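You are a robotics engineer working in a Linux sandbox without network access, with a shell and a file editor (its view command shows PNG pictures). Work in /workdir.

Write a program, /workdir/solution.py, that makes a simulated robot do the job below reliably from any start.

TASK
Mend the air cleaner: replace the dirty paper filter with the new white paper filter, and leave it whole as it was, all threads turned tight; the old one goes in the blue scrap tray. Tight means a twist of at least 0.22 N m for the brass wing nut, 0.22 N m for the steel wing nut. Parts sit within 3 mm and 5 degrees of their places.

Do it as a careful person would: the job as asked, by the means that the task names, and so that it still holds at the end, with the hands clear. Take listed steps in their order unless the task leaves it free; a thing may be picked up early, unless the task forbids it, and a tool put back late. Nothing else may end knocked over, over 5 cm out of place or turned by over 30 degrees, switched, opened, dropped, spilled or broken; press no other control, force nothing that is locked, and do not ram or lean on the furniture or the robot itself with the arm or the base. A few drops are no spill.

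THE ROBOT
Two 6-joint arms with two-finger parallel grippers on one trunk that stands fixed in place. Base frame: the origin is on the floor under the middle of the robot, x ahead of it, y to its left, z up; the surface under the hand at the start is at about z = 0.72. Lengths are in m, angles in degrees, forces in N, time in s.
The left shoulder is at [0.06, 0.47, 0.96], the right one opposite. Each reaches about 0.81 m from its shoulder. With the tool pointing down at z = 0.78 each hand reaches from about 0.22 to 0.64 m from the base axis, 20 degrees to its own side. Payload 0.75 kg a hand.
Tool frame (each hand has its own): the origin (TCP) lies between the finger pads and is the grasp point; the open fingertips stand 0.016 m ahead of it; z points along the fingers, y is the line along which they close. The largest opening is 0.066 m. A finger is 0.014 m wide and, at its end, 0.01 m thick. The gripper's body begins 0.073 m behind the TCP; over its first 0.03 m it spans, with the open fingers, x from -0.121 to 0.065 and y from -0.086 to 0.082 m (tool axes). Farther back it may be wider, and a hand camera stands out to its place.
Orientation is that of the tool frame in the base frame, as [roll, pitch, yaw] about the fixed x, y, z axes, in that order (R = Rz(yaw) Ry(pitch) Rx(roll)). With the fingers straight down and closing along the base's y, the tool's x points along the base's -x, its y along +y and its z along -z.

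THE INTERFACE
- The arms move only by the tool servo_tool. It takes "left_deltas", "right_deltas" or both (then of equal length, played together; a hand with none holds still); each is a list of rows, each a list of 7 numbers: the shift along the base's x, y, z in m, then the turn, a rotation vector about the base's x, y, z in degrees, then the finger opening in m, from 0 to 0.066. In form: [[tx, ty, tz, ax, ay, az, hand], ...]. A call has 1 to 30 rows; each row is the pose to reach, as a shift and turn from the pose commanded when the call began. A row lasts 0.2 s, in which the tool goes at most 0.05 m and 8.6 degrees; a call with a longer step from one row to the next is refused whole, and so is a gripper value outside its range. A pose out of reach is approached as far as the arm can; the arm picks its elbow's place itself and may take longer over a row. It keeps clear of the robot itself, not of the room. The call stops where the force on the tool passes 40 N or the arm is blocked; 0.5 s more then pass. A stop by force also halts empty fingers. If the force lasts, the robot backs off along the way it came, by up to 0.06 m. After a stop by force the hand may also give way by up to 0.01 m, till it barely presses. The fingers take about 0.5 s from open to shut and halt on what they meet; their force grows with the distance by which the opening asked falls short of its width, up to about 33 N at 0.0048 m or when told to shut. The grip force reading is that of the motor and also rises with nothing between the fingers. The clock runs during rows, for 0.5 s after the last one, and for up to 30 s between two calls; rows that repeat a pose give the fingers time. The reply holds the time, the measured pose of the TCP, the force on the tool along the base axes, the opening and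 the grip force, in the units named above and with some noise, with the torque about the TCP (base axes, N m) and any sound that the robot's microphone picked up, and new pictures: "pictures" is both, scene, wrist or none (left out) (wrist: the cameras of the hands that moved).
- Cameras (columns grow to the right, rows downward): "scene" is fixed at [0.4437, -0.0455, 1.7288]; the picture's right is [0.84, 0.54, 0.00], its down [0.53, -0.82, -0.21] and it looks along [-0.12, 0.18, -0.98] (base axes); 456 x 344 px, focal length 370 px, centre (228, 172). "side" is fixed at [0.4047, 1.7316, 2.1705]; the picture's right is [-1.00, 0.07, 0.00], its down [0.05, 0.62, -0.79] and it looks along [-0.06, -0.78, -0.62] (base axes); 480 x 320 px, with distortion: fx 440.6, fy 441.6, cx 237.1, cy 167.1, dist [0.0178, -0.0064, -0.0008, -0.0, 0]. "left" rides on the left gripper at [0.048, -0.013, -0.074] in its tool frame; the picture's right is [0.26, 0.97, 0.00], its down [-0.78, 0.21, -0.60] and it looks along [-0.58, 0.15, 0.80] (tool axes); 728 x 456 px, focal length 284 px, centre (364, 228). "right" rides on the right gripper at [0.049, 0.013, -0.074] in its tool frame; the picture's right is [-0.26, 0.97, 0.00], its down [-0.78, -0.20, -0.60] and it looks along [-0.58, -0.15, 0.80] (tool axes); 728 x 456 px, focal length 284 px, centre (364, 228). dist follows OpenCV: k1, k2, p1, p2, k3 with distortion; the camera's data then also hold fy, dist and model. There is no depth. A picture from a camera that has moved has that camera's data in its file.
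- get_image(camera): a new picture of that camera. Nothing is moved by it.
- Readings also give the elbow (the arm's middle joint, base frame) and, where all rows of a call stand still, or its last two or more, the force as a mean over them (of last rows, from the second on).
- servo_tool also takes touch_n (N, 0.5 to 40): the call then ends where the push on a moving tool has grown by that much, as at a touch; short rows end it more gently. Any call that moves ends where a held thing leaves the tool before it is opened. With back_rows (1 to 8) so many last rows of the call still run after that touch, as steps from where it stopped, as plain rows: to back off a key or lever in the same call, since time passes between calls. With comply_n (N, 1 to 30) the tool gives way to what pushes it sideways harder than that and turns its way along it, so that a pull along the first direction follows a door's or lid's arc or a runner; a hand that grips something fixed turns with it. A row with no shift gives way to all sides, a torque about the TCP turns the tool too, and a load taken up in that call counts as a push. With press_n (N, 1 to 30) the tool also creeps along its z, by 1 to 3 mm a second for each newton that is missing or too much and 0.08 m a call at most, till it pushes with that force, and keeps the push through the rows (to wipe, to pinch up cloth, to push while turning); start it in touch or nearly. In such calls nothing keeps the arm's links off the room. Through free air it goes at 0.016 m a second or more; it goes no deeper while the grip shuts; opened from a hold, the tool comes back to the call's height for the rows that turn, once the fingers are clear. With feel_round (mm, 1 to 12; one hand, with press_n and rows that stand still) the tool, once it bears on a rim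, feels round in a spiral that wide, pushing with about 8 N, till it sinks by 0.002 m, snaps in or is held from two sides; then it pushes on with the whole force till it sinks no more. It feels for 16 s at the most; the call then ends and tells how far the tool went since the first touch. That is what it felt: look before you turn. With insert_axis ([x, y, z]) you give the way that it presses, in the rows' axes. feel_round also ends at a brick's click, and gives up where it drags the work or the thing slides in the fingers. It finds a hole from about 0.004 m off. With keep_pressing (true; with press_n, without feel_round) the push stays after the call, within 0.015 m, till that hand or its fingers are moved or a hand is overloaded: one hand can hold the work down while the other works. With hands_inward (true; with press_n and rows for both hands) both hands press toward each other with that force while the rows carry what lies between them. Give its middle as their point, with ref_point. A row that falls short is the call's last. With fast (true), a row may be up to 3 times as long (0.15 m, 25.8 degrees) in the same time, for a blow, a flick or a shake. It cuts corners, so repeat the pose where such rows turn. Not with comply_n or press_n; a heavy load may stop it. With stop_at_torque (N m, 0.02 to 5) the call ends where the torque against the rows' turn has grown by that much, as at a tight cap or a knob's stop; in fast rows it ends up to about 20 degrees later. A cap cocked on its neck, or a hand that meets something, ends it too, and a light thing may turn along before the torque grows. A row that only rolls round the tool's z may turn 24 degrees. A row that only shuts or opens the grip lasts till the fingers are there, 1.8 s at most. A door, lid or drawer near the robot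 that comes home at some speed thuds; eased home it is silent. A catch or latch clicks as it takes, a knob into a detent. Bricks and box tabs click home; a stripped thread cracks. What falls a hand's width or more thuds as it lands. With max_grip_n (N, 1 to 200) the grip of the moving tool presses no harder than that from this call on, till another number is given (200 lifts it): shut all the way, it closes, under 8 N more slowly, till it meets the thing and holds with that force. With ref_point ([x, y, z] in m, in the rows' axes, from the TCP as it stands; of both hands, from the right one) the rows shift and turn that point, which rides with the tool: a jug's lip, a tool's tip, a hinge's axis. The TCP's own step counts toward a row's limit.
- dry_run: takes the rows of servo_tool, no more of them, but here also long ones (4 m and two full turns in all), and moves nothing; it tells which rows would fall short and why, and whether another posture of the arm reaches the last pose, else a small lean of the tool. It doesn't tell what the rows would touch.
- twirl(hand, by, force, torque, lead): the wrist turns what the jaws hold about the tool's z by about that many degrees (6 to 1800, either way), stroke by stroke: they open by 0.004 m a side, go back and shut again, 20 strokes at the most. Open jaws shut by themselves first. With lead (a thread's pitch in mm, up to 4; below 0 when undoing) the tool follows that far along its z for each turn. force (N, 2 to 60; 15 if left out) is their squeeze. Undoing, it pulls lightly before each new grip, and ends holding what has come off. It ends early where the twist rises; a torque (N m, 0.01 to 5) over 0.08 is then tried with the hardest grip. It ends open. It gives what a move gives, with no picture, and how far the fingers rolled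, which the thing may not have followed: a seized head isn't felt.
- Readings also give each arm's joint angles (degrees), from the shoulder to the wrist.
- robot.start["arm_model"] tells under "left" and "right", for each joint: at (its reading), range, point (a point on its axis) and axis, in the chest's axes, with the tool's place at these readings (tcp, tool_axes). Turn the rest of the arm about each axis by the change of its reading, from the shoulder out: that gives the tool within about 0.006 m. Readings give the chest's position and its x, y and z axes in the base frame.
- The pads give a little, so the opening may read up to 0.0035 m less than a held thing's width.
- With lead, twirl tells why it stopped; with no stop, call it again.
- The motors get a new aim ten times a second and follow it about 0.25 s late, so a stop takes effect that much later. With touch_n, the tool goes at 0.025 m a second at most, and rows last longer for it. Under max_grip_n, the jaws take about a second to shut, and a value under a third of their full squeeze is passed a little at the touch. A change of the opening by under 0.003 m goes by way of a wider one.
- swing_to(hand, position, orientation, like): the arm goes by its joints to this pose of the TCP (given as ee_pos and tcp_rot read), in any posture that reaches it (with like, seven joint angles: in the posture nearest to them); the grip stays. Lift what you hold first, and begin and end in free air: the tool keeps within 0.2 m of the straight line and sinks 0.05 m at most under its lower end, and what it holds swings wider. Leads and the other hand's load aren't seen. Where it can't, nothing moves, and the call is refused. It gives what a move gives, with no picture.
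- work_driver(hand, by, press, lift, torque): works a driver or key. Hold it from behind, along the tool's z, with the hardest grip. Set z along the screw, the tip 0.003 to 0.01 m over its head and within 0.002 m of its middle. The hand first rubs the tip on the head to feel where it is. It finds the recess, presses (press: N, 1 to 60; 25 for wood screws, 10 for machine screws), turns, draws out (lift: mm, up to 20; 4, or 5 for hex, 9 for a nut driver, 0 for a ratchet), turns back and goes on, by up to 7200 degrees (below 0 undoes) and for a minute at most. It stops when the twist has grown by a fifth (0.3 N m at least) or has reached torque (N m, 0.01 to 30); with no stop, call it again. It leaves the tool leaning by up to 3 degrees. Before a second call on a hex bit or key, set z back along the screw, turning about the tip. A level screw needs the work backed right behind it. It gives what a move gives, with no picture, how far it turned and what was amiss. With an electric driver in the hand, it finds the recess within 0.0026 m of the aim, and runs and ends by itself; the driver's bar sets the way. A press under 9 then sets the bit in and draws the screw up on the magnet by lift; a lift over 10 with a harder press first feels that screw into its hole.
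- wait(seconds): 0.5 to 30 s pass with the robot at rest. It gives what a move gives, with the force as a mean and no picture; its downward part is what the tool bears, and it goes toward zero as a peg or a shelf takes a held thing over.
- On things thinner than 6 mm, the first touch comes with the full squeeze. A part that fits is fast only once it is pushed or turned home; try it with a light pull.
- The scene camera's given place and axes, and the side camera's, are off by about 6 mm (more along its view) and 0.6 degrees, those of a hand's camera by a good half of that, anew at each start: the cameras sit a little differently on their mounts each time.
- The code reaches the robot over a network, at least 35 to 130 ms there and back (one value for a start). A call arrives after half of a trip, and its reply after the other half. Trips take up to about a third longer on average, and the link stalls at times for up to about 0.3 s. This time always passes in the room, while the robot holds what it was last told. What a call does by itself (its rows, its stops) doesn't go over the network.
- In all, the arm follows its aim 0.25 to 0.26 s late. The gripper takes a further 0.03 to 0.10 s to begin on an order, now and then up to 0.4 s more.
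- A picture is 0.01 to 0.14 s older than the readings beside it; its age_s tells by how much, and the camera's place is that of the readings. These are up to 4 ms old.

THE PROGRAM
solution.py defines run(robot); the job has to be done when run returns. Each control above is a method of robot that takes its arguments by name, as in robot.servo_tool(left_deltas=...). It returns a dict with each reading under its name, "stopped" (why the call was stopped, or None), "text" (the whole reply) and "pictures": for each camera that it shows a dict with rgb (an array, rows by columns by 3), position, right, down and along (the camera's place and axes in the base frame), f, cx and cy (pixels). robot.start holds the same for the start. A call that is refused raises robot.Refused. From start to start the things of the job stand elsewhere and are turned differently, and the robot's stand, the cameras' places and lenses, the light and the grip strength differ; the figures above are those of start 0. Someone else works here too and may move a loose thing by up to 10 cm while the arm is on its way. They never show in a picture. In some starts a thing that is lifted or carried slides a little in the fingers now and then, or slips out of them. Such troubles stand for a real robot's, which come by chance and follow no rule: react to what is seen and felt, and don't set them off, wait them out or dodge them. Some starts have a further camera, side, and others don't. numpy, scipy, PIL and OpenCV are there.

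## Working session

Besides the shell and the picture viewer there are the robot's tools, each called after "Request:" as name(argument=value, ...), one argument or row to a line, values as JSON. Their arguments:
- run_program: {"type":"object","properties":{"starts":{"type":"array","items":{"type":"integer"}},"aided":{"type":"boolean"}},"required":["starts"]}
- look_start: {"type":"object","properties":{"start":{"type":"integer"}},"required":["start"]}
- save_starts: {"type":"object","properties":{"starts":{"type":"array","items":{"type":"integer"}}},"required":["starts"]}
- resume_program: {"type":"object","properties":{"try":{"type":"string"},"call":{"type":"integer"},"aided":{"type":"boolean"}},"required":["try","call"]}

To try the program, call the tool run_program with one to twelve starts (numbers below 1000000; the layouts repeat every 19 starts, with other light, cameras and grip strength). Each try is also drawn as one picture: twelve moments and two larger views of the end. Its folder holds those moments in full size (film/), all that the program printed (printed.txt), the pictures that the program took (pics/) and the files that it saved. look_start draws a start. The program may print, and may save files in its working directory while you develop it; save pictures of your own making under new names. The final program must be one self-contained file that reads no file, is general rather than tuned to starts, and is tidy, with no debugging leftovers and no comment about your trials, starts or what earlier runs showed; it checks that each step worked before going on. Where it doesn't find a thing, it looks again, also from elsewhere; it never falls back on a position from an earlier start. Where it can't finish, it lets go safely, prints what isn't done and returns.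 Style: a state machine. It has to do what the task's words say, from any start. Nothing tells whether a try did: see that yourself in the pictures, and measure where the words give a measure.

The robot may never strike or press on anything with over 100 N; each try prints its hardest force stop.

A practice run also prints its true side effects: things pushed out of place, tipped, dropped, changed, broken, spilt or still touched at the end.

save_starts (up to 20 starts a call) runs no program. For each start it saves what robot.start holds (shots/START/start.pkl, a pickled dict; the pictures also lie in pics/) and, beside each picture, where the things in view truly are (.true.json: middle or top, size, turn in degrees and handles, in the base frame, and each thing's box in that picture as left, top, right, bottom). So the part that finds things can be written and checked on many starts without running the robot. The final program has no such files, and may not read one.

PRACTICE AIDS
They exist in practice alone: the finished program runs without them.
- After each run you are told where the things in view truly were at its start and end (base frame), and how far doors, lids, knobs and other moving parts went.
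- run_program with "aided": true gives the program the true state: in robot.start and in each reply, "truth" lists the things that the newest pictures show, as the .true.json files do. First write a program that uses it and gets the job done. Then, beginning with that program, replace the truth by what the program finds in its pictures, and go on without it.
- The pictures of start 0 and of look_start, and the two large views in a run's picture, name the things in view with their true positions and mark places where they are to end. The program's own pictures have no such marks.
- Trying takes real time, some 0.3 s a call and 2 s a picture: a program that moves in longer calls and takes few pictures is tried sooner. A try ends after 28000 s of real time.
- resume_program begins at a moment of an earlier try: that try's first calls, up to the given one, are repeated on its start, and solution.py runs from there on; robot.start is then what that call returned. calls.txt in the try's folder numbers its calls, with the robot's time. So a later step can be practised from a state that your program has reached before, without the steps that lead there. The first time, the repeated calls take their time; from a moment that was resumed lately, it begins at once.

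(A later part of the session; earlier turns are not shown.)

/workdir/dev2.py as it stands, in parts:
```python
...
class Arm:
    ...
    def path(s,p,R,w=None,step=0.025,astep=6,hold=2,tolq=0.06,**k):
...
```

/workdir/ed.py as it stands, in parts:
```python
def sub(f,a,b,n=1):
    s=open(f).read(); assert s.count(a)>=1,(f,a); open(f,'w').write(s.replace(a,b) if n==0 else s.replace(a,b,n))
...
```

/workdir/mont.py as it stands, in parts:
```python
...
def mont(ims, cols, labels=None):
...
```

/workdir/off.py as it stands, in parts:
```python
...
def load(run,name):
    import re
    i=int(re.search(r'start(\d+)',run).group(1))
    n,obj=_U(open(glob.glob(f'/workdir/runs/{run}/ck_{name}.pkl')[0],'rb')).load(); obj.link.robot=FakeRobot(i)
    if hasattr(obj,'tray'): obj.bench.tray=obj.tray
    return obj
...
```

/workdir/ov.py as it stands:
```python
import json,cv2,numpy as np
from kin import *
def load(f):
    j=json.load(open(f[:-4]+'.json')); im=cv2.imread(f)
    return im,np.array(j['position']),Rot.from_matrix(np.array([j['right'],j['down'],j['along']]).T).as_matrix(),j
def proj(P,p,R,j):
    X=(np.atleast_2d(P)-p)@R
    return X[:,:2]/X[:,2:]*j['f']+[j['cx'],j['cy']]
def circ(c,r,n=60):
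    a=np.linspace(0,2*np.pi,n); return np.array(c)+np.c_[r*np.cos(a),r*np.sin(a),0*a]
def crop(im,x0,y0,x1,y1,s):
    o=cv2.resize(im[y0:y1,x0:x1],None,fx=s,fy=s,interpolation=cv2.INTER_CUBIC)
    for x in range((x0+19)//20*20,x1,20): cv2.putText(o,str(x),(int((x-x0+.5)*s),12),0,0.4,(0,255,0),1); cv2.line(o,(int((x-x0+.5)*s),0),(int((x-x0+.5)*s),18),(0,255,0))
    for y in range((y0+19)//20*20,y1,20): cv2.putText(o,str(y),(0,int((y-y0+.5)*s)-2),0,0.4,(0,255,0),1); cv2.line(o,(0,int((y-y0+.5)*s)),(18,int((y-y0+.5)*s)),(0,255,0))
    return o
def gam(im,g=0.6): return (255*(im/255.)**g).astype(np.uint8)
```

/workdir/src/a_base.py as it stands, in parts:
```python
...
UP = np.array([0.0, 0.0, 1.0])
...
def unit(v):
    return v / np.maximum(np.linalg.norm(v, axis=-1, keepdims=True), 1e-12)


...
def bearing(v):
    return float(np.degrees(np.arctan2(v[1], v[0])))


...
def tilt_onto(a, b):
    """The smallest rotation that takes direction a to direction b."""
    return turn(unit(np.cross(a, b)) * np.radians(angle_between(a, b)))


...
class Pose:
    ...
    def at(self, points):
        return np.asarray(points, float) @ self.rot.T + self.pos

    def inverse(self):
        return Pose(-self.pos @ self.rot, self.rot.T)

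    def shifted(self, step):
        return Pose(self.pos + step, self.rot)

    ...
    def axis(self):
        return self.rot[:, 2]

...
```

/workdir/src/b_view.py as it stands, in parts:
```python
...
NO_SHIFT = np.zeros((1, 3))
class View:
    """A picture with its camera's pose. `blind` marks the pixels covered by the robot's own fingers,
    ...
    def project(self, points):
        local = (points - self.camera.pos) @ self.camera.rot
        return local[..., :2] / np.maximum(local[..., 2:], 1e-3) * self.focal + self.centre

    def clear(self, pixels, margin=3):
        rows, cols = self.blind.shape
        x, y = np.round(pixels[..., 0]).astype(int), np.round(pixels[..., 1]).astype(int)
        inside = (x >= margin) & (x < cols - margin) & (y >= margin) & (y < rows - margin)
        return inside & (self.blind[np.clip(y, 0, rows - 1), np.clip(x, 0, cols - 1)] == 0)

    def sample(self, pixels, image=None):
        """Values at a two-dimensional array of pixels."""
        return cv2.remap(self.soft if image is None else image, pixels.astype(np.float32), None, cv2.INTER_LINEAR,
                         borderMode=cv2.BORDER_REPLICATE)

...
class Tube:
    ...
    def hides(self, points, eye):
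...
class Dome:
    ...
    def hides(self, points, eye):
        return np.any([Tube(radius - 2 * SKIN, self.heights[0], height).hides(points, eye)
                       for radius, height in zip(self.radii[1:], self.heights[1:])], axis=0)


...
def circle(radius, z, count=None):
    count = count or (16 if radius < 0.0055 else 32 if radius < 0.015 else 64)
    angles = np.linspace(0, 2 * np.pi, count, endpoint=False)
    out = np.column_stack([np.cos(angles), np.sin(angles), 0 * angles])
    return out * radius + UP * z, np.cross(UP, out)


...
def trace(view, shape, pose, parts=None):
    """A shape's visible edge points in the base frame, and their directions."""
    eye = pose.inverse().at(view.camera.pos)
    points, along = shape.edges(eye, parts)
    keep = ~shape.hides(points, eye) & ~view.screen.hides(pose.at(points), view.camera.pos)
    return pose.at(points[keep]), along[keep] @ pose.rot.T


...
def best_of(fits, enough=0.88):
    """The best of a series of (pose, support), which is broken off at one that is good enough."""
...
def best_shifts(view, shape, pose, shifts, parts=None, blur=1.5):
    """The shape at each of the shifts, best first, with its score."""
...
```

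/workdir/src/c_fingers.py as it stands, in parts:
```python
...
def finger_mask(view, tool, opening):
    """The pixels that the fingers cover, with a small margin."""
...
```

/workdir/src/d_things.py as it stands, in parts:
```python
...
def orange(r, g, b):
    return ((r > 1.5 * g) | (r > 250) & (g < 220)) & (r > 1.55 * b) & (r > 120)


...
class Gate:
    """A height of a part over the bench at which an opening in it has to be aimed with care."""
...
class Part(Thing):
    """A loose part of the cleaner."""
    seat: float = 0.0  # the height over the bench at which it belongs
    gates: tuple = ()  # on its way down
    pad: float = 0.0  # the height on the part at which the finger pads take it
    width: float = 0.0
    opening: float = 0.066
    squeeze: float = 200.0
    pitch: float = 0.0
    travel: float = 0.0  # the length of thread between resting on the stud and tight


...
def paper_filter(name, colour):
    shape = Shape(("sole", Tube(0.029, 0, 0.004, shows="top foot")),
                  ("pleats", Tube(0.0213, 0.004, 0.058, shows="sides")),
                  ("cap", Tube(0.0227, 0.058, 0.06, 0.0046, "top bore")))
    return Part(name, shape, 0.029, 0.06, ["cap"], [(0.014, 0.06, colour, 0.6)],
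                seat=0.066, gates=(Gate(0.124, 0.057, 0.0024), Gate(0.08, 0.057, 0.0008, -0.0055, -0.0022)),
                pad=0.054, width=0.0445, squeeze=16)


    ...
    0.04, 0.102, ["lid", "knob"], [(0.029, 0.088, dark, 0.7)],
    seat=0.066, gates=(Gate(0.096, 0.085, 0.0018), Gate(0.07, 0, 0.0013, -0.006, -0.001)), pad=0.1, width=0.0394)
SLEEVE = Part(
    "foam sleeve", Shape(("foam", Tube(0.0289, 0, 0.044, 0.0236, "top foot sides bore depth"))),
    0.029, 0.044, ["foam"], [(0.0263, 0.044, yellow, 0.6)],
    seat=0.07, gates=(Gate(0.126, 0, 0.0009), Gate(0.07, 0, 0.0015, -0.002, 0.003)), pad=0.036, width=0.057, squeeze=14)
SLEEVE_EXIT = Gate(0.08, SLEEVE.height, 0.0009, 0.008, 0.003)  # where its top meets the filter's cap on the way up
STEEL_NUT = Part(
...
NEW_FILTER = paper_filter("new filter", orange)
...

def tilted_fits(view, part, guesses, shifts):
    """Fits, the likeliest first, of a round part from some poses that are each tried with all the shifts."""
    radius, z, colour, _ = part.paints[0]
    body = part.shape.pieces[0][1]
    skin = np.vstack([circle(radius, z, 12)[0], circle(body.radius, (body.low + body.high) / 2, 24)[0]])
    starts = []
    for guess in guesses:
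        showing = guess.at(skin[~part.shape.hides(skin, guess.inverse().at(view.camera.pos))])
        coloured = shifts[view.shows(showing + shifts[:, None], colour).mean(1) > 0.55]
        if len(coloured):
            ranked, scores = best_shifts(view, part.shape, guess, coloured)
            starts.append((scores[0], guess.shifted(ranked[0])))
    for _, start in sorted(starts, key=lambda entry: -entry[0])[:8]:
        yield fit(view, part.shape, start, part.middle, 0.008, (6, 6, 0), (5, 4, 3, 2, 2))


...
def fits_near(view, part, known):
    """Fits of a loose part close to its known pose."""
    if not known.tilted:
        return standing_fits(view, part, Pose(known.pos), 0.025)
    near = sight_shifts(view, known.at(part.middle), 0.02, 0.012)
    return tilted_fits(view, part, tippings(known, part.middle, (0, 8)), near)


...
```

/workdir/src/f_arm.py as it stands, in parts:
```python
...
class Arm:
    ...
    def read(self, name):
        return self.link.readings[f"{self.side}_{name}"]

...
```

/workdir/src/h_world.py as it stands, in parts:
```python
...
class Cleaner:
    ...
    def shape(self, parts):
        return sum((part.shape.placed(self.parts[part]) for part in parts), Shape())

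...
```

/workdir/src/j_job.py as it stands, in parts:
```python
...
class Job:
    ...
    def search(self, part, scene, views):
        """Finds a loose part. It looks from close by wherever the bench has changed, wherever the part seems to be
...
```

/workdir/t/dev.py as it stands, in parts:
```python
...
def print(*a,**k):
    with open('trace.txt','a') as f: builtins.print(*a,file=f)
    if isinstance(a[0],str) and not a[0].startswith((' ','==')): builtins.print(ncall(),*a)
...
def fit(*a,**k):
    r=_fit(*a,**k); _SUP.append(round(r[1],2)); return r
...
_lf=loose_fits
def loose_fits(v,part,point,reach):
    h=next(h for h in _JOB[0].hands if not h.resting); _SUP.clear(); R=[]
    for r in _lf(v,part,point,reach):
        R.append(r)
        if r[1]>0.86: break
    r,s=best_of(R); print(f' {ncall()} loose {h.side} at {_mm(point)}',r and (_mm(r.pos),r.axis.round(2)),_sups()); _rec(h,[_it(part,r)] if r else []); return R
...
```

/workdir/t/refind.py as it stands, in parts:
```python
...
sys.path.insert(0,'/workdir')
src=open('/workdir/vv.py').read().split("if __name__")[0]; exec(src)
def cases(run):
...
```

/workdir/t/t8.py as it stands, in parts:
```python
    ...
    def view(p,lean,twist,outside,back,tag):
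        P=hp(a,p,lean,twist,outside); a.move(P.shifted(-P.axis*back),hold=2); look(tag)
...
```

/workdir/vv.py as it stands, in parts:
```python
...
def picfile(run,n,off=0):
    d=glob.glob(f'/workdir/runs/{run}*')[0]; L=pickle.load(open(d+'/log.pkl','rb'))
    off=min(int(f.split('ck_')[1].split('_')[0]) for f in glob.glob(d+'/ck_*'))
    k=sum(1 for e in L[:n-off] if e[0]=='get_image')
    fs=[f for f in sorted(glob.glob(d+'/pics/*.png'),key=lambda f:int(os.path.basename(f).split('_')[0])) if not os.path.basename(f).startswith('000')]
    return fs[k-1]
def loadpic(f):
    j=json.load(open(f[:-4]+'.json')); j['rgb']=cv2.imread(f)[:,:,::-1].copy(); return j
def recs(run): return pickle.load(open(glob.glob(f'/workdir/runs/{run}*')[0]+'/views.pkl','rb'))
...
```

View /workdir/tmp/a.png

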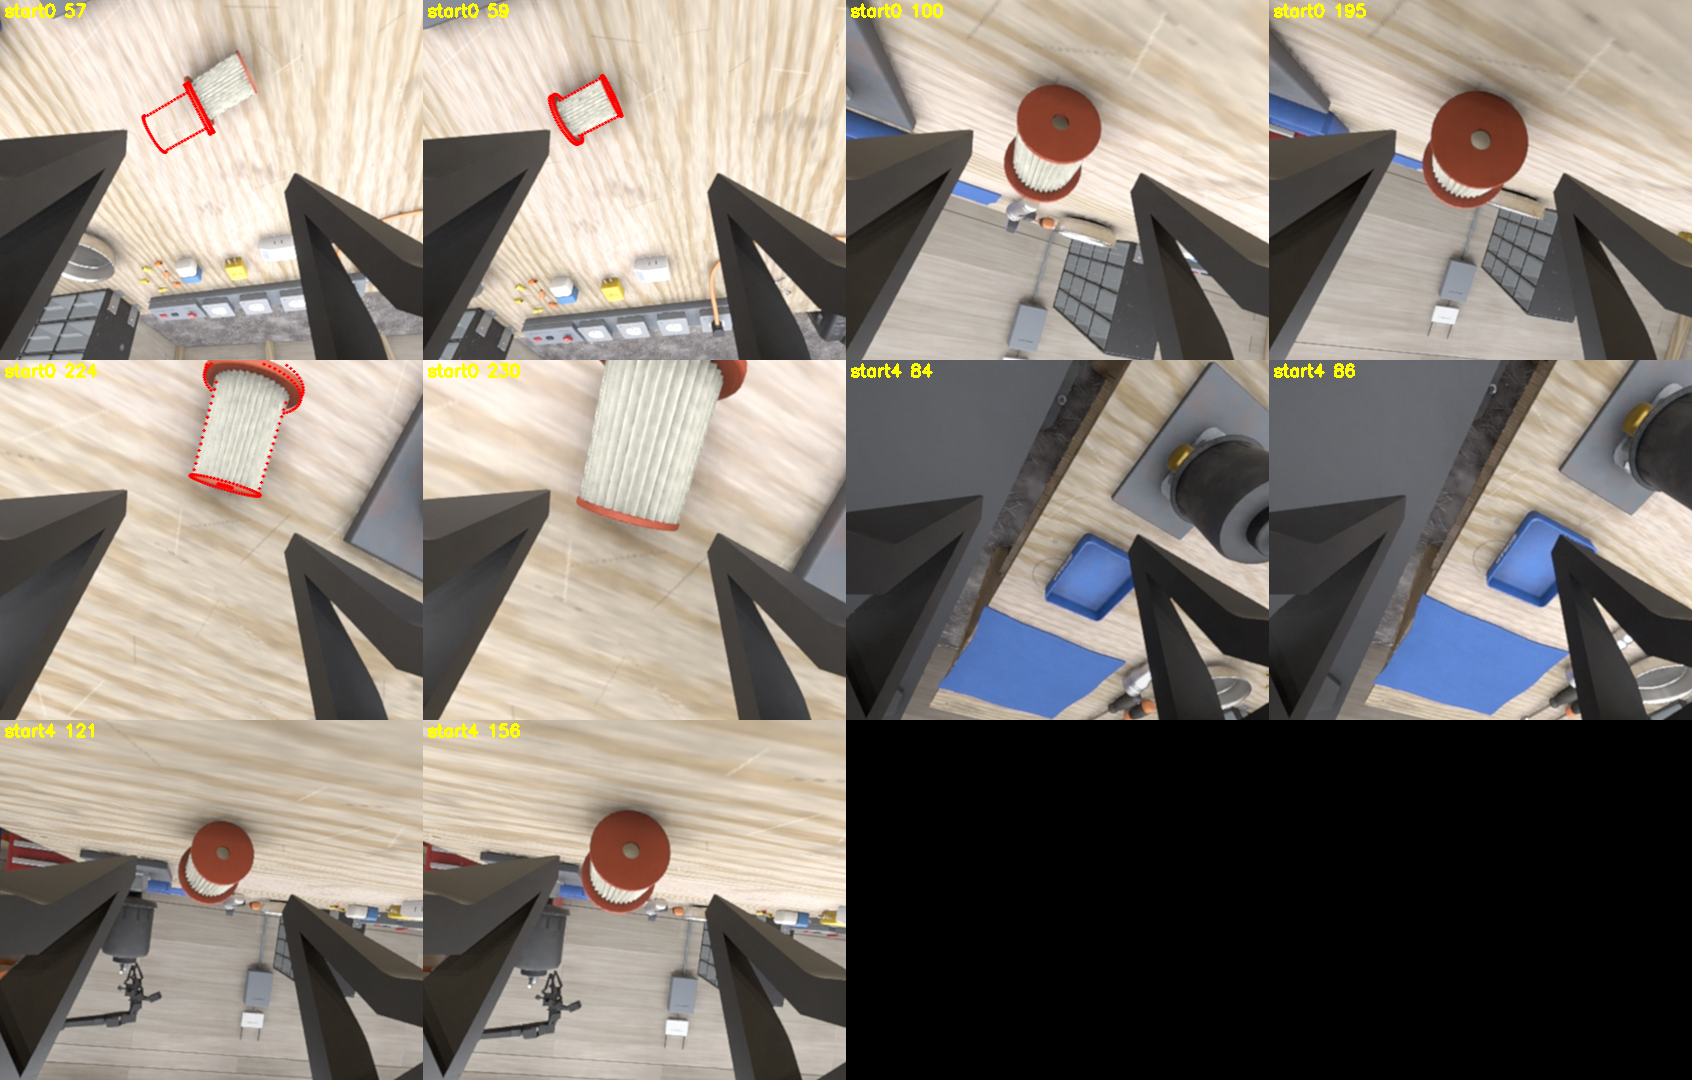

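```bash
cd /workdir && cat > t/lying.py <<'EOF'
# offline test of the fits of a lying part on recorded pictures
exec(open('/workdir/vv.py').read().split("if __name__")[0])
import re
def cases(run,word='white'):
    d=glob.glob(f'/workdir/runs/{run}*')[0]; L=pickle.load(open(d+'/log.pkl','rb')); R=recs(run); have={r[0]:r for r in R}
    fs=[f for f in sorted(glob.glob(d+'/pics/*.png'),key=lambda f:int(os.path.basename(f).split('_')[0])) if not os.path.basename(f).startswith('000')]
    idx={}; k=0
    for i,e in enumerate(L):
        if e[0]=='get_image': idx[i+1]=fs[k]; k+=1
    known=None; out=[]
    for l in open(d+'/trace.txt'):
        m=re.match(r' (\d+) (loose|bench|search)',l)
        if not m: continue
        n=int(m.group(1))
        if m.group(2)=='search':
            v=re.findall(r'\[([^\]]*)\]',l)
            if 'TROUBLE' not in l:
                p,a=(np.array(eval('['+x+']')) for x in v[:2]); known=Pose(p/1000,tilt_onto(UP,unit(a)))
            continue
        r=have[n]; t=[t for t in L[n-1][2].get('truth',[]) if word in t['name']]
        t=t[0] if t else None
        if m.group(2)=='loose': out.append(('loose',run,n,idx[n],r,np.array(list(map(float,re.search(r'at \[([^\]]*)\]',l).group(1).split())))/1000,t))
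        else:
            out.append(('bench',run,n,idx[n],r,known,t))
            if r[7]: known=Pose(r[7][0][1],r[7][0][2])
    return out
def viewof(c):
    r=c[4]; v=View(loadpic(c[3])); v.tool=Pose(r[2],r[3]); v.camera=v.tool@Pose(r[4],r[5]); v.blind=finger_mask(v,v.tool,r[6]); return v
def allcases():
    C=[c for s in (0,2,4,17) for c in cases(f'051_start{s}/'[:-1]+'') if c[6] and c[6]['tilt']>30]
    return C
EOF
python3 - <<'EOF'
import re
s=open('/workdir/vv.py').read()
s=s.replace("glob.glob(f'/workdir/runs/{run}*')[0]","sorted(glob.glob(f'/workdir/runs/{run}*'))[0]")
open('/workdir/vv.py','w').write(s)
s=open('/workdir/t/lying.py').read()
s=s.replace("glob.glob(f'/workdir/runs/{run}*')[0]","sorted(glob.glob(f'/workdir/runs/{run}*'))[0]")
open('/workdir/t/lying.py','w').write(s)
EOF
python3 - <<'EOF'
exec(open('/workdir/t/lying.py').read())
C=allcases(); print(Counter((c[0],c[1],tuple(c[6]['centre'])) for c in C))
# scene differences
ims=[]
for run,ck in (('051_start4',None),('051_start17',None),('051_start0',None)):
    d=f'runs/{run}'; fs=sorted(glob.glob(d+'/pics/*scene.png'),key=lambda f:int(os.path.basename(f).split('_')[0]))
    a,b=(cv2.imread(f) for f in fs[1:3]); ch=np.log((cv2.GaussianBlur(b,(0,0),.7)+20.)/(cv2.GaussianBlur(a,(0,0),.7)+20.)); ch=np.abs(ch-np.median(ch,axis=(0,1))).max(2)
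    ims+=[a,b,cv2.cvtColor(np.clip(ch*800,0,255).astype(np.uint8),cv2.COLOR_GRAY2BGR)]
cv2.imwrite('tmp/a.png',mont(ims,3))
EOF
```

```text
Counter({('loose', '051_start0', (0.553, 0.132, 0.746)): 61, ('loose', '051_start4', (0.466, 0.292, 0.746)): 52, ('loose', '051_start0', (0.573, 0.108, 0.746)): 50, ('loose', '051_start17', (0.466, 0.262, 0.746)): 48, ('loose', '051_start0', (0.455, 0.292, 0.746)): 22, ('bench', '051_start0', (0.573, 0.108, 0.746)): 18, ('loose', '051_start2', (0.398, 0.313, 0.746)): 18, ('bench', '051_start2', (0.398, 0.313, 0.746)): 16, ('bench', '051_start4', (0.466, 0.292, 0.746)): 11, ('bench', '051_start0', (0.455, 0.292, 0.746)): 4, ('loose', '051_start0', (0.318, 0.245, 0.746)): 4, ('bench', '051_start17', (0.466, 0.262, 0.746)): 4, ('bench', '051_start0', (0.318, 0.245, 0.746)): 3})
```

View /workdir/tmp/a.png

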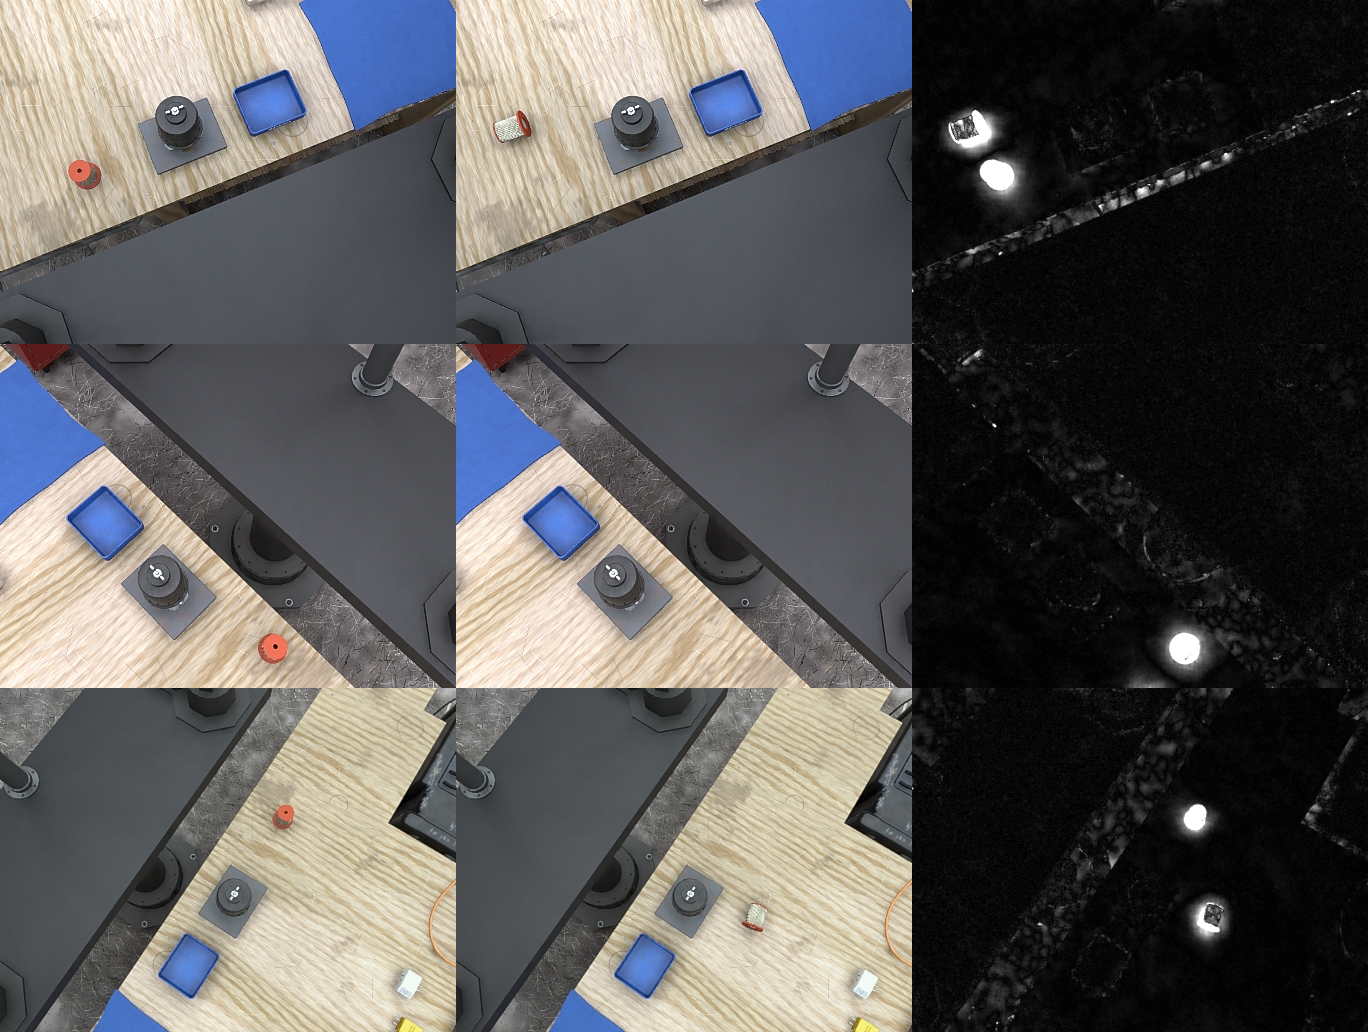

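```bash
cd /workdir && cat ed.py && python3 - <<'EOF'
from ed import *
sub(D,"    return ((r > 1.5 * g) | (r > 250) & (g < 220)) & (r > 1.55 * b) & (r > 120)",
"    lit = ((r > 1.5 * g) | (r > 250) & (g < 220)) & (r > 1.55 * b) & (r > 120)\n    return lit | (r > 1.9 * g) & (r > 2 * b) & (r > 45)")
sub(D,"    gates: tuple = ()  # on its way down\n","    gates: tuple = ()  # on its way down\n    rims: tuple = ()  # (radius, height) of a circle at each end that has its colour\n")
sub(D,"                pad=0.054, width=0.0445, squeeze=16)","                rims=((0.029, 0.002), (0.0227, 0.0599)), pad=0.054, width=0.0445, squeeze=16)")
sub(D,"Gate(0.07, 0, 0.0013, -0.006, -0.001)), pad=0.1, width=0.0394)","Gate(0.07, 0, 0.0013, -0.006, -0.001)),\n    rims=((0.0398, 0.005), (0.0199, 0.1)), pad=0.1, width=0.0394)")
sub(D,"Gate(0.07, 0, 0.0015, -0.002, 0.003)), pad=0.036, width=0.057, squeeze=14)","Gate(0.07, 0, 0.0015, -0.002, 0.003)),\n    rims=((0.0289, 0.003), (0.0289, 0.0439)), pad=0.036, width=0.057, squeeze=14)")
s=open(D).read()
a=s.index("def tilted_fits"); b=s.index("def loose_fits")
s=s[:a]+'''def rims_show(view, part, pose, shifts, coloured):
    """Those shifts of a round part's pose in which both of its rims, as far as they are in view, lie on a mask."""
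    shifts = shifts[view.clear(view.project(pose.at(part.middle + UP * part.height / 4) + shifts))]
    for radius, z in part.rims:
        rim = circle(radius, z, 24)[0]
        rim = pose.at(rim[~part.shape.hides(rim, pose.inverse().at(view.camera.pos))])
        rim = rim[~view.screen.hides(rim, view.camera.pos)]
        if len(rim) and len(shifts):
            pixels = view.project(rim + shifts[:, None])
            seen = view.clear(pixels)
            shifts = shifts[(view.sample(pixels, coloured) * seen).sum(1) >= 0.6 * seen.sum(1) - 1]
    return shifts


def tilted_fits(view, part, guesses, shifts):
    """Fits, the likeliest first, of a round part from some poses that are each tried with all the shifts."""
    coloured = cv2.dilate(part.paints[0][2](*np.moveaxis(view.soft, -1, 0)).astype(np.uint8), np.ones((7, 7), np.uint8))
    starts = []
    for guess in guesses:
        if len(likely := rims_show(view, part, guess, shifts, coloured)):
            ranked, scores = best_shifts(view, part.shape, guess, likely)
            starts.append((scores[0], guess.shifted(ranked[0])))
    for _, start in sorted(starts, key=lambda entry: -entry[0])[:8]:
        pose, support = fit(view, part.shape, start, part.middle, 0.008, (6, 6, 0), (5, 4, 3, 2, 2))
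        yield pose, support * len(rims_show(view, part, pose, NO_SHIFT, coloured))


'''+s[b:]
open(D,'w').write(s)
EOF
cat > t/lying_run.py <<'EOF'
exec(open('/workdir/t/lying.py').read())
kind=sys.argv[1]; C=[c for c in allcases() if c[0]==kind]
seen=Counter(); ims=[]; lab=[]
for c in C:
    t=np.array(c[6]['centre'])
    if kind=='loose':
        key=(c[1],tuple(t),tuple(np.round(c[5][:2]*30)),c[4][1]); seen[key]+=1
        if seen[key]>1: continue
    v=viewof(c); t0=time.time()
    fits=loose_fits(v,NEW_FILTER,c[5],0.09) if kind=='loose' else fits_near(v,NEW_FILTER,c[5])
    R=[]
    for r in fits:
        R.append(r)
        if r[1]>0.86: break
    p,s=best_of(R)
    print(c[1][4:],c[2],c[4][1][0],'d %3.0f'%(1000*np.linalg.norm((c[5]-t)[:2])) if kind=='loose' else '',p and (np.round(1000*(p.at(NEW_FILTER.middle)-t)),p.axis.round(2)),[round(x[1],2) for x in R],'%.1fs'%(time.time()-t0),flush=True)
EOF
(python3 t/lying_run.py loose > tmp/l1.txt &  python3 t/lying_run.py bench > tmp/l2.txt; wait); sed 's/array//g' tmp/l1.txt tmp/l2.txt | cut -c1-140
```

```text
def sub(f,a,b,n=1):
    s=open(f).read(); assert s.count(a)>=1,(f,a); open(f,'w').write(s.replace(a,b) if n==0 else s.replace(a,b,n))
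def between(f,a,b,new):
    s=open(f).read(); i=s.index(a); k=s.index(b,i) if b else len(s); open(f,'w').write(s[:i]+new+s[k:])
A,B,C,D,F,G,H,I,J=['src/'+n+'.py' for n in 'a_base b_view c_fingers d_things f_arm g_eye h_world i_plan j_job'.split()]
start0 55 l d 306 None [] 1.8s
start0 57 l d  15 (([ 2., -0., -2.]), ([-0.16,  0.98, -0.08])) [0.77, 0.58, 0.87] 2.9s
start0 59 l d  43 (([-2., -1.,  8.]), ([ 0.04, -0.86,  0.51])) [0.74, 0.75, 0.7, 0.54, 0.49, 0.62, 0.61, 0.59] 4.0s
start0 61 l d 284 None [] 2.1s
start0 63 l d 447 None [] 3.2s
start0 65 l d 182 None [] 3.5s
start0 70 r d 306 None [] 3.9s
start0 72 r d  15 None [] 1.0s
start0 74 r d 182 None [] 2.3s
start0 122 l d 181 None [] 4.7s
start0 129 r d 181 None [] 2.6s
start0 184 l d  32 (([0., 2., 7.]), ([ 0.14, -0.97,  0.18])) [0.78, 0.78, 0.55, 0.76, 0.7, 0.53, 0.75, 0.64] 2.3s
start0 361 l d 275 None [] 7.3s
start0 363 l d  33 (([ 3., -5., -9.]), ([-0.62,  0.79, -0.06])) [0.75, 0.68, 0.56, 0.75, 0.59, 0.0, 0.48, 0.62] 5.4s
start0 365 l d  21 (([  2.,  -3., -10.]), ([-0.62,  0.79, -0.05])) [0.79, 0.7, 0.79, 0.68, 0.58, 0.52, 0.7, 0.53] 5.0s
start0 367 l d  39 (([ 2., -4., -9.]), ([-0.61,  0.79, -0.05])) [0.72, 0.7, 0.0, 0.74, 0.56, 0.64, 0.48, 0.42] 6.5s
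start0 369 l d 304 None [] 4.4s
start0 371 l d 247 None [] 5.2s
start0 376 r d 275 None [] 1.6s
start0 378 r d 247 None [] 2.8s
start0 567 l d 162 None [] 2.2s
start0 569 l d  11 (([  5.,  -3., -10.]), ([-0.98,  0.2 , -0.05])) [0.83, 0.84, 0.72, 0.77, 0.55, 0.0, 0.55, 0.0] 2.6s
start0 571 l d  30 (([ 1., -3., -4.]), ([-0.97,  0.2 , -0.12])) [0.8, 0.7, 0.57, 0.8, 0.6, 0.65, 0.6, 0.51] 2.6s
start0 573 l d 113 (([-2.,  2., -1.]), ([-0.97,  0.19, -0.12])) [0.72, 0.84, 0.66, 0.56, 0.7, 0.57, 0.62, 0.53] 2.8s
start0 623 l d 289 None [] 1.7s
start0 625 l d   9 (([ 0., -2.,  3.]), ([ 0.24, -0.95,  0.18])) [0.74, 0.82, 0.82, 0.81, 0.6, 0.59, 0.56, 0.0] 4.3s
start0 627 l d 252 None [] 4.8s
start0 629 l d 171 None [] 2.3s
start0 634 r d 289 None [] 1.8s
start0 636 r d   9 None [] 0.8s
start0 638 r d 171 None [] 2.0s
start0 722 l d 392 None [] 2.2s
start0 724 l d 429 None [] 2.0s
start2 54 l d 184 None [] 2.2s
start2 56 l d  10 (([ 0., -0.,  0.]), ([ 0.24,  0.96, -0.1 ])) [0.96] 2.2s
start4 58 l d 336 None [] 2.0s
start4 60 l d 358 None [] 2.0s
start4 62 l d 383 None [] 3.3s
start4 66 r d 412 None [] 2.0s
start4 68 r d 448 None [] 2.1s
start4 72 l d 258 None [] 1.8s
start4 76 r d 336 None [] 2.6s
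start4 78 r d 358 None [] 3.2s
start4 80 r d 383 None [] 1.9s
start4 84 l d 412 None [] 1.9s
start4 86 l d 448 None [] 1.9s
start4 90 r d 258 None [] 2.0s
start4 112 r d 468 None [] 2.0s
start4 116 l d 111 (([-19.,  10.,  -7.]), ([ 0.03,  0.99, -0.11])) [0.77, 0.0, 0.77, 0.55, 0.66, 0.64, 0.0, 0.63] 2.3s
start4 118 l d   2 (([  8.,   2., -15.]), ([ 0.01,  0.99, -0.11])) [0.75, 0.76, 0.81, 0.53, 0.55, 0.79, 0.0, 0.54] 2.4s
start4 145 r d 467 None [] 1.8s
start4 180 r d 410 None [] 1.9s
start4 184 l d 289 None [] 1.8s
start4 198 l d 410 None [] 1.9s
start4 203 r d 289 None [] 1.7s
start4 227 r d 493 None [] 1.9s
start4 290 r d 502 None [] 1.8s
start17 54 l d 130 None [] 1.7s
start17 58 r d 920 (([-329., -981.,   12.]), ([0., 0., 1.])) [0.44] 1.8s
start17 60 r d 930 (([-345., -972.,   24.]), ([-0.03,  0.01,  1.  ])) [0.51, 0.41, 0.0, 0.0, 0.0, 0.0, 0.0, 0.0, 0.0] 2.1s
start17 64 l d 266 None [] 1.6s
start17 69 r d 130 None [0.0, 0.0, 0.0, 0.0, 0.0, 0.0, 0.0, 0.0] 0.8s
start17 71 r d 266 None [] 1.2s
start17 124 r d 922 None [] 1.5s
start0 98 l  (([-5., -3., -4.]), ([-0.15,  0.99, -0.09])) [0.81, 0.61, 0.82, 0.63, 0.64, 0.82] 0.7s
start0 100 l  (([-4., -3., -4.]), ([-0.15,  0.99, -0.09])) [0.78, 0.72, 0.78, 0.65, 0.64, 0.48] 0.6s
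start0 191 l  (([-6., -4., -4.]), ([-0.15,  0.98, -0.09])) [0.88] 0.5s
start0 193 l  (([-5., -4., -4.]), ([-0.15,  0.98, -0.09])) [0.87] 0.9s
start0 195 l  (([-5., -3., -4.]), ([-0.15,  0.98, -0.1 ])) [0.91] 0.7s
start0 224 l  (([-2., -0., -4.]), ([-0.14,  0.99, -0.02])) [0.55, 0.47, 0.55, 0.64, 0.65, 0.42] 1.5s
start0 226 l  (([-2., -3., -8.]), ([-0.11,  0.99, -0.12])) [0.69, 0.71, 0.42, 0.42, 0.0, 0.56] 0.8s
start0 228 l  (([-1.,  0., -6.]), ([-0.14,  0.98, -0.17])) [0.51, 0.65, 0.61, 0.52, 0.42, 0.48] 2.0s
start0 230 l  (([-2., -0., -3.]), ([-0.15,  0.98, -0.12])) [0.81, 0.55, 0.55, 0.8, 0.49, 0.54] 1.3s
start0 253 l  (([-6., -4., -4.]), ([-0.15,  0.98, -0.1 ])) [0.88] 2.1s
start0 255 l  (([-6., -4., -4.]), ([-0.15,  0.98, -0.1 ])) [0.89] 0.6s
start0 257 l  (([-5., -4., -4.]), ([-0.15,  0.98, -0.1 ])) [0.91] 1.1s
start0 286 l  (([-6., -5., -4.]), ([-0.15,  0.98, -0.1 ])) [0.91] 2.6s
start0 288 l  (([-6., -5., -3.]), ([-0.15,  0.98, -0.1 ])) [0.89] 0.5s
start0 290 l  (([-6., -4., -3.]), ([-0.15,  0.98, -0.11])) [0.91] 0.7s
start0 321 l  (([-7., -5., -3.]), ([-0.15,  0.98, -0.1 ])) [0.88] 1.1s
start0 323 l  (([-6., -5., -3.]), ([-0.15,  0.98, -0.1 ])) [0.91] 0.7s
start0 325 l  (([-5., -4., -3.]), ([-0.15,  0.98, -0.1 ])) [0.92] 1.4s
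start0 401 l  (([-6., -7., -1.]), ([-0.6 ,  0.8 , -0.09])) [0.8, 0.8, 0.61, 0.79, 0.59, 0.64] 1.0s
start0 474 l  (([-6., -4., -3.]), ([-0.6 ,  0.79, -0.11])) [0.83, 0.0, 0.53, 0.5, 0.5, 0.48] 3.1s
start0 476 l  (([-6., -5., -3.]), ([-0.6 ,  0.8 , -0.11])) [0.81, 0.66, 0.46, 0.46, 0.5, 0.0] 1.9s
start0 478 l  (([-5., -4., -2.]), ([-0.59,  0.8 , -0.11])) [0.73, 0.7, 0.43, 0.36, 0.49, 0.48] 4.6s
start0 575 l  (([ 4., -2., -8.]), ([-0.97,  0.21, -0.09])) [0.69, 0.63, 0.68, 0.65, 0.49, 0.49] 1.4s
start0 577 l  (([ 1., -1., -2.]), ([-0.97,  0.21, -0.11])) [0.82, 0.61, 0.64, 0.66, 0.52, 0.55] 0.7s
start0 579 l  (([ 1., -1., -2.]), ([-0.97,  0.2 , -0.11])) [0.8, 0.46, 0.58, 0.62, 0.56, 0.55] 0.8s
start2 59 l  (([ 7.,  3., -7.]), ([ 0.23,  0.97, -0.05])) [0.88] 0.4s
start2 61 l  (([ 7.,  2., -6.]), ([ 0.23,  0.97, -0.04])) [0.93] 0.6s
start2 84 l  (([ 7.,  3., -7.]), ([ 0.23,  0.97, -0.04])) [0.9] 3.1s
start2 86 l  (([ 7.,  2., -6.]), ([ 0.23,  0.97, -0.04])) [0.93] 0.8s
start2 109 l  (([ 7.,  3., -8.]), ([ 0.23,  0.97, -0.04])) [0.92] 1.6s
start2 111 l  (([ 7.,  2., -7.]), ([ 0.23,  0.97, -0.04])) [0.96] 0.7s
start2 113 l  (([ 6.,  2., -6.]), ([ 0.24,  0.97, -0.06])) [0.91] 1.2s
start2 136 l  (([ 7.,  3., -8.]), ([ 0.23,  0.97, -0.04])) [0.85, 0.67, 0.74, 0.92] 0.5s
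start2 159 l  (([ 7.,  4., -8.]), ([ 0.23,  0.97, -0.04])) [0.9] 2.7s
start2 161 l  (([ 7.,  3., -7.]), ([ 0.22,  0.97, -0.04])) [0.94] 3.0s
start2 163 l  (([ 6.,  1., -5.]), ([ 0.23,  0.97, -0.03])) [0.57, 0.65, 0.91] 3.7s
start2 186 l  (([ 7.,  3., -7.]), ([ 0.23,  0.97, -0.04])) [0.89] 1.0s
start2 188 l  (([ 7.,  2., -6.]), ([ 0.22,  0.97, -0.04])) [0.93] 2.1s
start2 211 l  (([ 7.,  3., -8.]), ([ 0.23,  0.97, -0.04])) [0.91] 0.5s
start2 234 l  (([ 8.,  3., -7.]), ([ 0.23,  0.97, -0.06])) [0.91] 0.5s
start2 257 l  (([ 7.,  3., -7.]), ([ 0.23,  0.97, -0.04])) [0.91] 0.5s
start4 121 l  (([14., -3.,  9.]), ([ 0.01,  0.99, -0.11])) [0.9] 0.4s
start4 154 l  (([14., -3.,  9.]), ([ 0.01,  0.99, -0.11])) [0.87] 3.2s
start4 156 l  (([12., -3.,  8.]), ([ 0.02,  0.99, -0.11])) [0.89] 0.5s
start4 234 l  (([14., -3.,  9.]), ([ 0.01,  0.99, -0.11])) [0.88] 0.3s
start4 236 l  (([13., -3.,  9.]), ([ 0.02,  0.99, -0.11])) [0.91] 1.0s
start4 263 l  (([14., -3.,  9.]), ([ 0.01,  0.99, -0.11])) [0.89] 1.7s
start4 297 l  (([14., -3.,  9.]), ([ 0.01,  0.99, -0.11])) [0.9] 0.4s
start4 299 l  (([14., -4.,  7.]), ([-0.04,  0.99, -0.11])) [0.56, 0.7, 0.68, 0.61, 0.53, 0.0] 0.9s
start4 322 l  (([ 6., 27., 14.]), ([-0.1 ,  0.99,  0.06])) [0.5, 0.0, 0.0, 0.0] 0.4s
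start4 355 l  (([14., -3.,  9.]), ([ 0.01,  0.99, -0.11])) [0.89] 0.4s
start4 357 l  (([14., -5.,  6.]), ([-0.05,  0.99, -0.1 ])) [0.57, 0.71, 0.67, 0.0, 0.55, 0.53] 0.6s
start17 204 l  None [] 0.5s
start17 234 l  None [] 1.4s
start17 305 l  None [] 0.3s
start17 345 l  None [] 0.5s
```

```bash
cd /workdir && cat > t/lying2.py <<'EOF'
exec(open('/workdir/t/lying.py').read())
C=[c for c in allcases() if c[0]=='loose' and np.linalg.norm((c[5]-c[6]['centre'])[:2])<0.14 and c[4][1]=='left']
seen=Counter(); ims=[]; lab=[]
for c in C:
    t=np.array(c[6]['centre']); key=(c[1],tuple(t),tuple(np.round(c[5][:2]*30)),c[4][1]); seen[key]+=1
    if seen[key]>1: continue
    v=viewof(c); part=NEW_FILTER; m=part.paints[0][2](*np.moveaxis(v.soft,-1,0)).astype(np.uint8); m3=cv2.dilate(m,np.ones((3,3),np.uint8))
    out=[]
    for p,s in loose_fits(v,part,c[5],0.09):
        sh=[]
        for radius,z in part.rims:
            rim=circle(radius,z,48)[0]; rim=p.at(rim[~part.shape.hides(rim,p.inverse().at(v.camera.pos))]); px=v.project(rim[None]); sh.append(round(float(v.sample(px,m3).mean()),2))
        if s>0.62: out.append(f"{s:.2f} ({bearing(p.axis):.0f},{p.axis[2]:.2f}) z{1000*(p.at(part.middle)[2]-0.746):.0f} {sh}")
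    print(c[1][4:],c[2],' | '.join(out),flush=True)
    im=v.rgb[:,:,::-1].copy(); u=v.project(t).astype(int); im2=im.copy(); im2[m>0]=(255,0,0)
    for i in (im,im2): ims.append(cv2.resize(cv2.copyMakeBorder(i,70,70,70,70,0)[u[1]:u[1]+140,u[0]:u[0]+140],None,fx=1.6,fy=1.6)); lab.append(c[2])
cv2.imwrite('tmp/a.png',mont(ims,8,lab))
EOF
python3 t/lying2.py
```

```text
start0 57 0.77 (99,-0.09) z2 [0.0, 0.79] | 0.87 (99,-0.08) z-2 [1.0, 0.85] | 0.70 (-83,0.21) z1 [0.5, 1.0] | 0.68 (-83,0.21) z1 [0.54, 1.0]
start0 59 0.74 (99,-0.11) z-4 [0.96, 0.98] | 0.75 (-88,0.51) z8 [0.0, 0.94] | 0.70 (-84,0.26) z11 [0.52, 1.0]
start0 184 0.78 (99,-0.09) z-3 [1.0, 0.96] | 0.78 (-82,0.18) z7 [0.58, 1.0] | 0.76 (-82,0.14) z9 [0.58, 1.0] | 0.70 (-79,-0.08) z3 [0.75, 0.44] | 0.75 (-81,0.00) z-6 [0.75, 0.72] | 0.64 (89,-0.09) z-4 [0.67, 0.81]
start0 363 0.75 (128,-0.06) z-9 [1.0, 1.0] | 0.68 (-58,0.43) z5 [0.56, 1.0] | 0.75 (128,-0.06) z-9 [1.0, 1.0]
start0 365 0.79 (128,-0.05) z-10 [0.96, 1.0] | 0.70 (-54,0.22) z10 [0.52, 1.0] | 0.79 (128,-0.05) z-10 [0.96, 1.0] | 0.68 (-52,0.02) z-3 [0.52, 0.6] | 0.70 (-56,0.44) z-1 [0.54, 1.0]
start0 367 0.72 (127,-0.05) z-9 [0.96, 0.96] | 0.70 (-56,0.44) z5 [0.58, 1.0] | 0.74 (127,-0.05) z-9 [0.96, 0.96] | 0.64 (-52,0.02) z0 [0.52, 0.64]
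start0 569 0.83 (168,-0.05) z-10 [1.0, 0.98] | 0.84 (169,-0.05) z-10 [0.96, 0.98] | 0.72 (-12,-0.02) z0 [0.5, 0.44] | 0.77 (-11,0.18) z-3 [0.54, 1.0]
start0 571 0.80 (168,-0.12) z-3 [0.96, 0.9] | 0.70 (-13,0.01) z2 [0.5, 0.36] | 0.80 (169,-0.12) z-4 [0.96, 0.9] | 0.65 (-6,0.45) z5 [0.52, 1.0]
start0 573 0.72 (168,-0.08) z2 [0.0, 0.75] | 0.84 (169,-0.12) z-1 [0.92, 0.88] | 0.66 (-8,0.19) z4 [0.56, 0.71] | 0.70 (-9,0.21) z1 [0.54, 1.0] | 0.62 (164,0.15) z4 [0.54, 0.29]
start0 625 0.74 (107,-0.02) z4 [0.0, 0.77] | 0.82 (105,-0.10) z-15 [1.0, 0.83] | 0.82 (-76,0.18) z3 [0.44, 1.0] | 0.81 (-76,0.18) z3 [0.5, 1.0]
start2 56 0.96 (76,-0.10) z0 [0.92, 0.88] | 0.68 (-99,-0.01) z-1 [0.5, 1.0] | 0.67 (-106,-0.07) z-4 [0.58, 0.88] | 0.65 (74,0.12) z-1 [0.54, 0.69]
start4 116 0.77 (-87,0.02) z-5 [0.52, 0.64] | 0.77 (88,-0.11) z-7 [0.56, 0.4] | 0.66 (-92,-0.09) z5 [0.52, 0.56] | 0.64 (-84,0.17) z5 [0.48, 0.28] | 0.63 (-79,-0.08) z-1 [0.36, 0.56]
start4 118 0.75 (91,-0.01) z3 [0.08, 0.6] | 0.76 (-90,0.05) z3 [0.46, 1.0] | 0.81 (89,-0.11) z-15 [1.0, 0.6] | 0.79 (-92,0.17) z-1 [0.5, 1.0]
start17 54 
```

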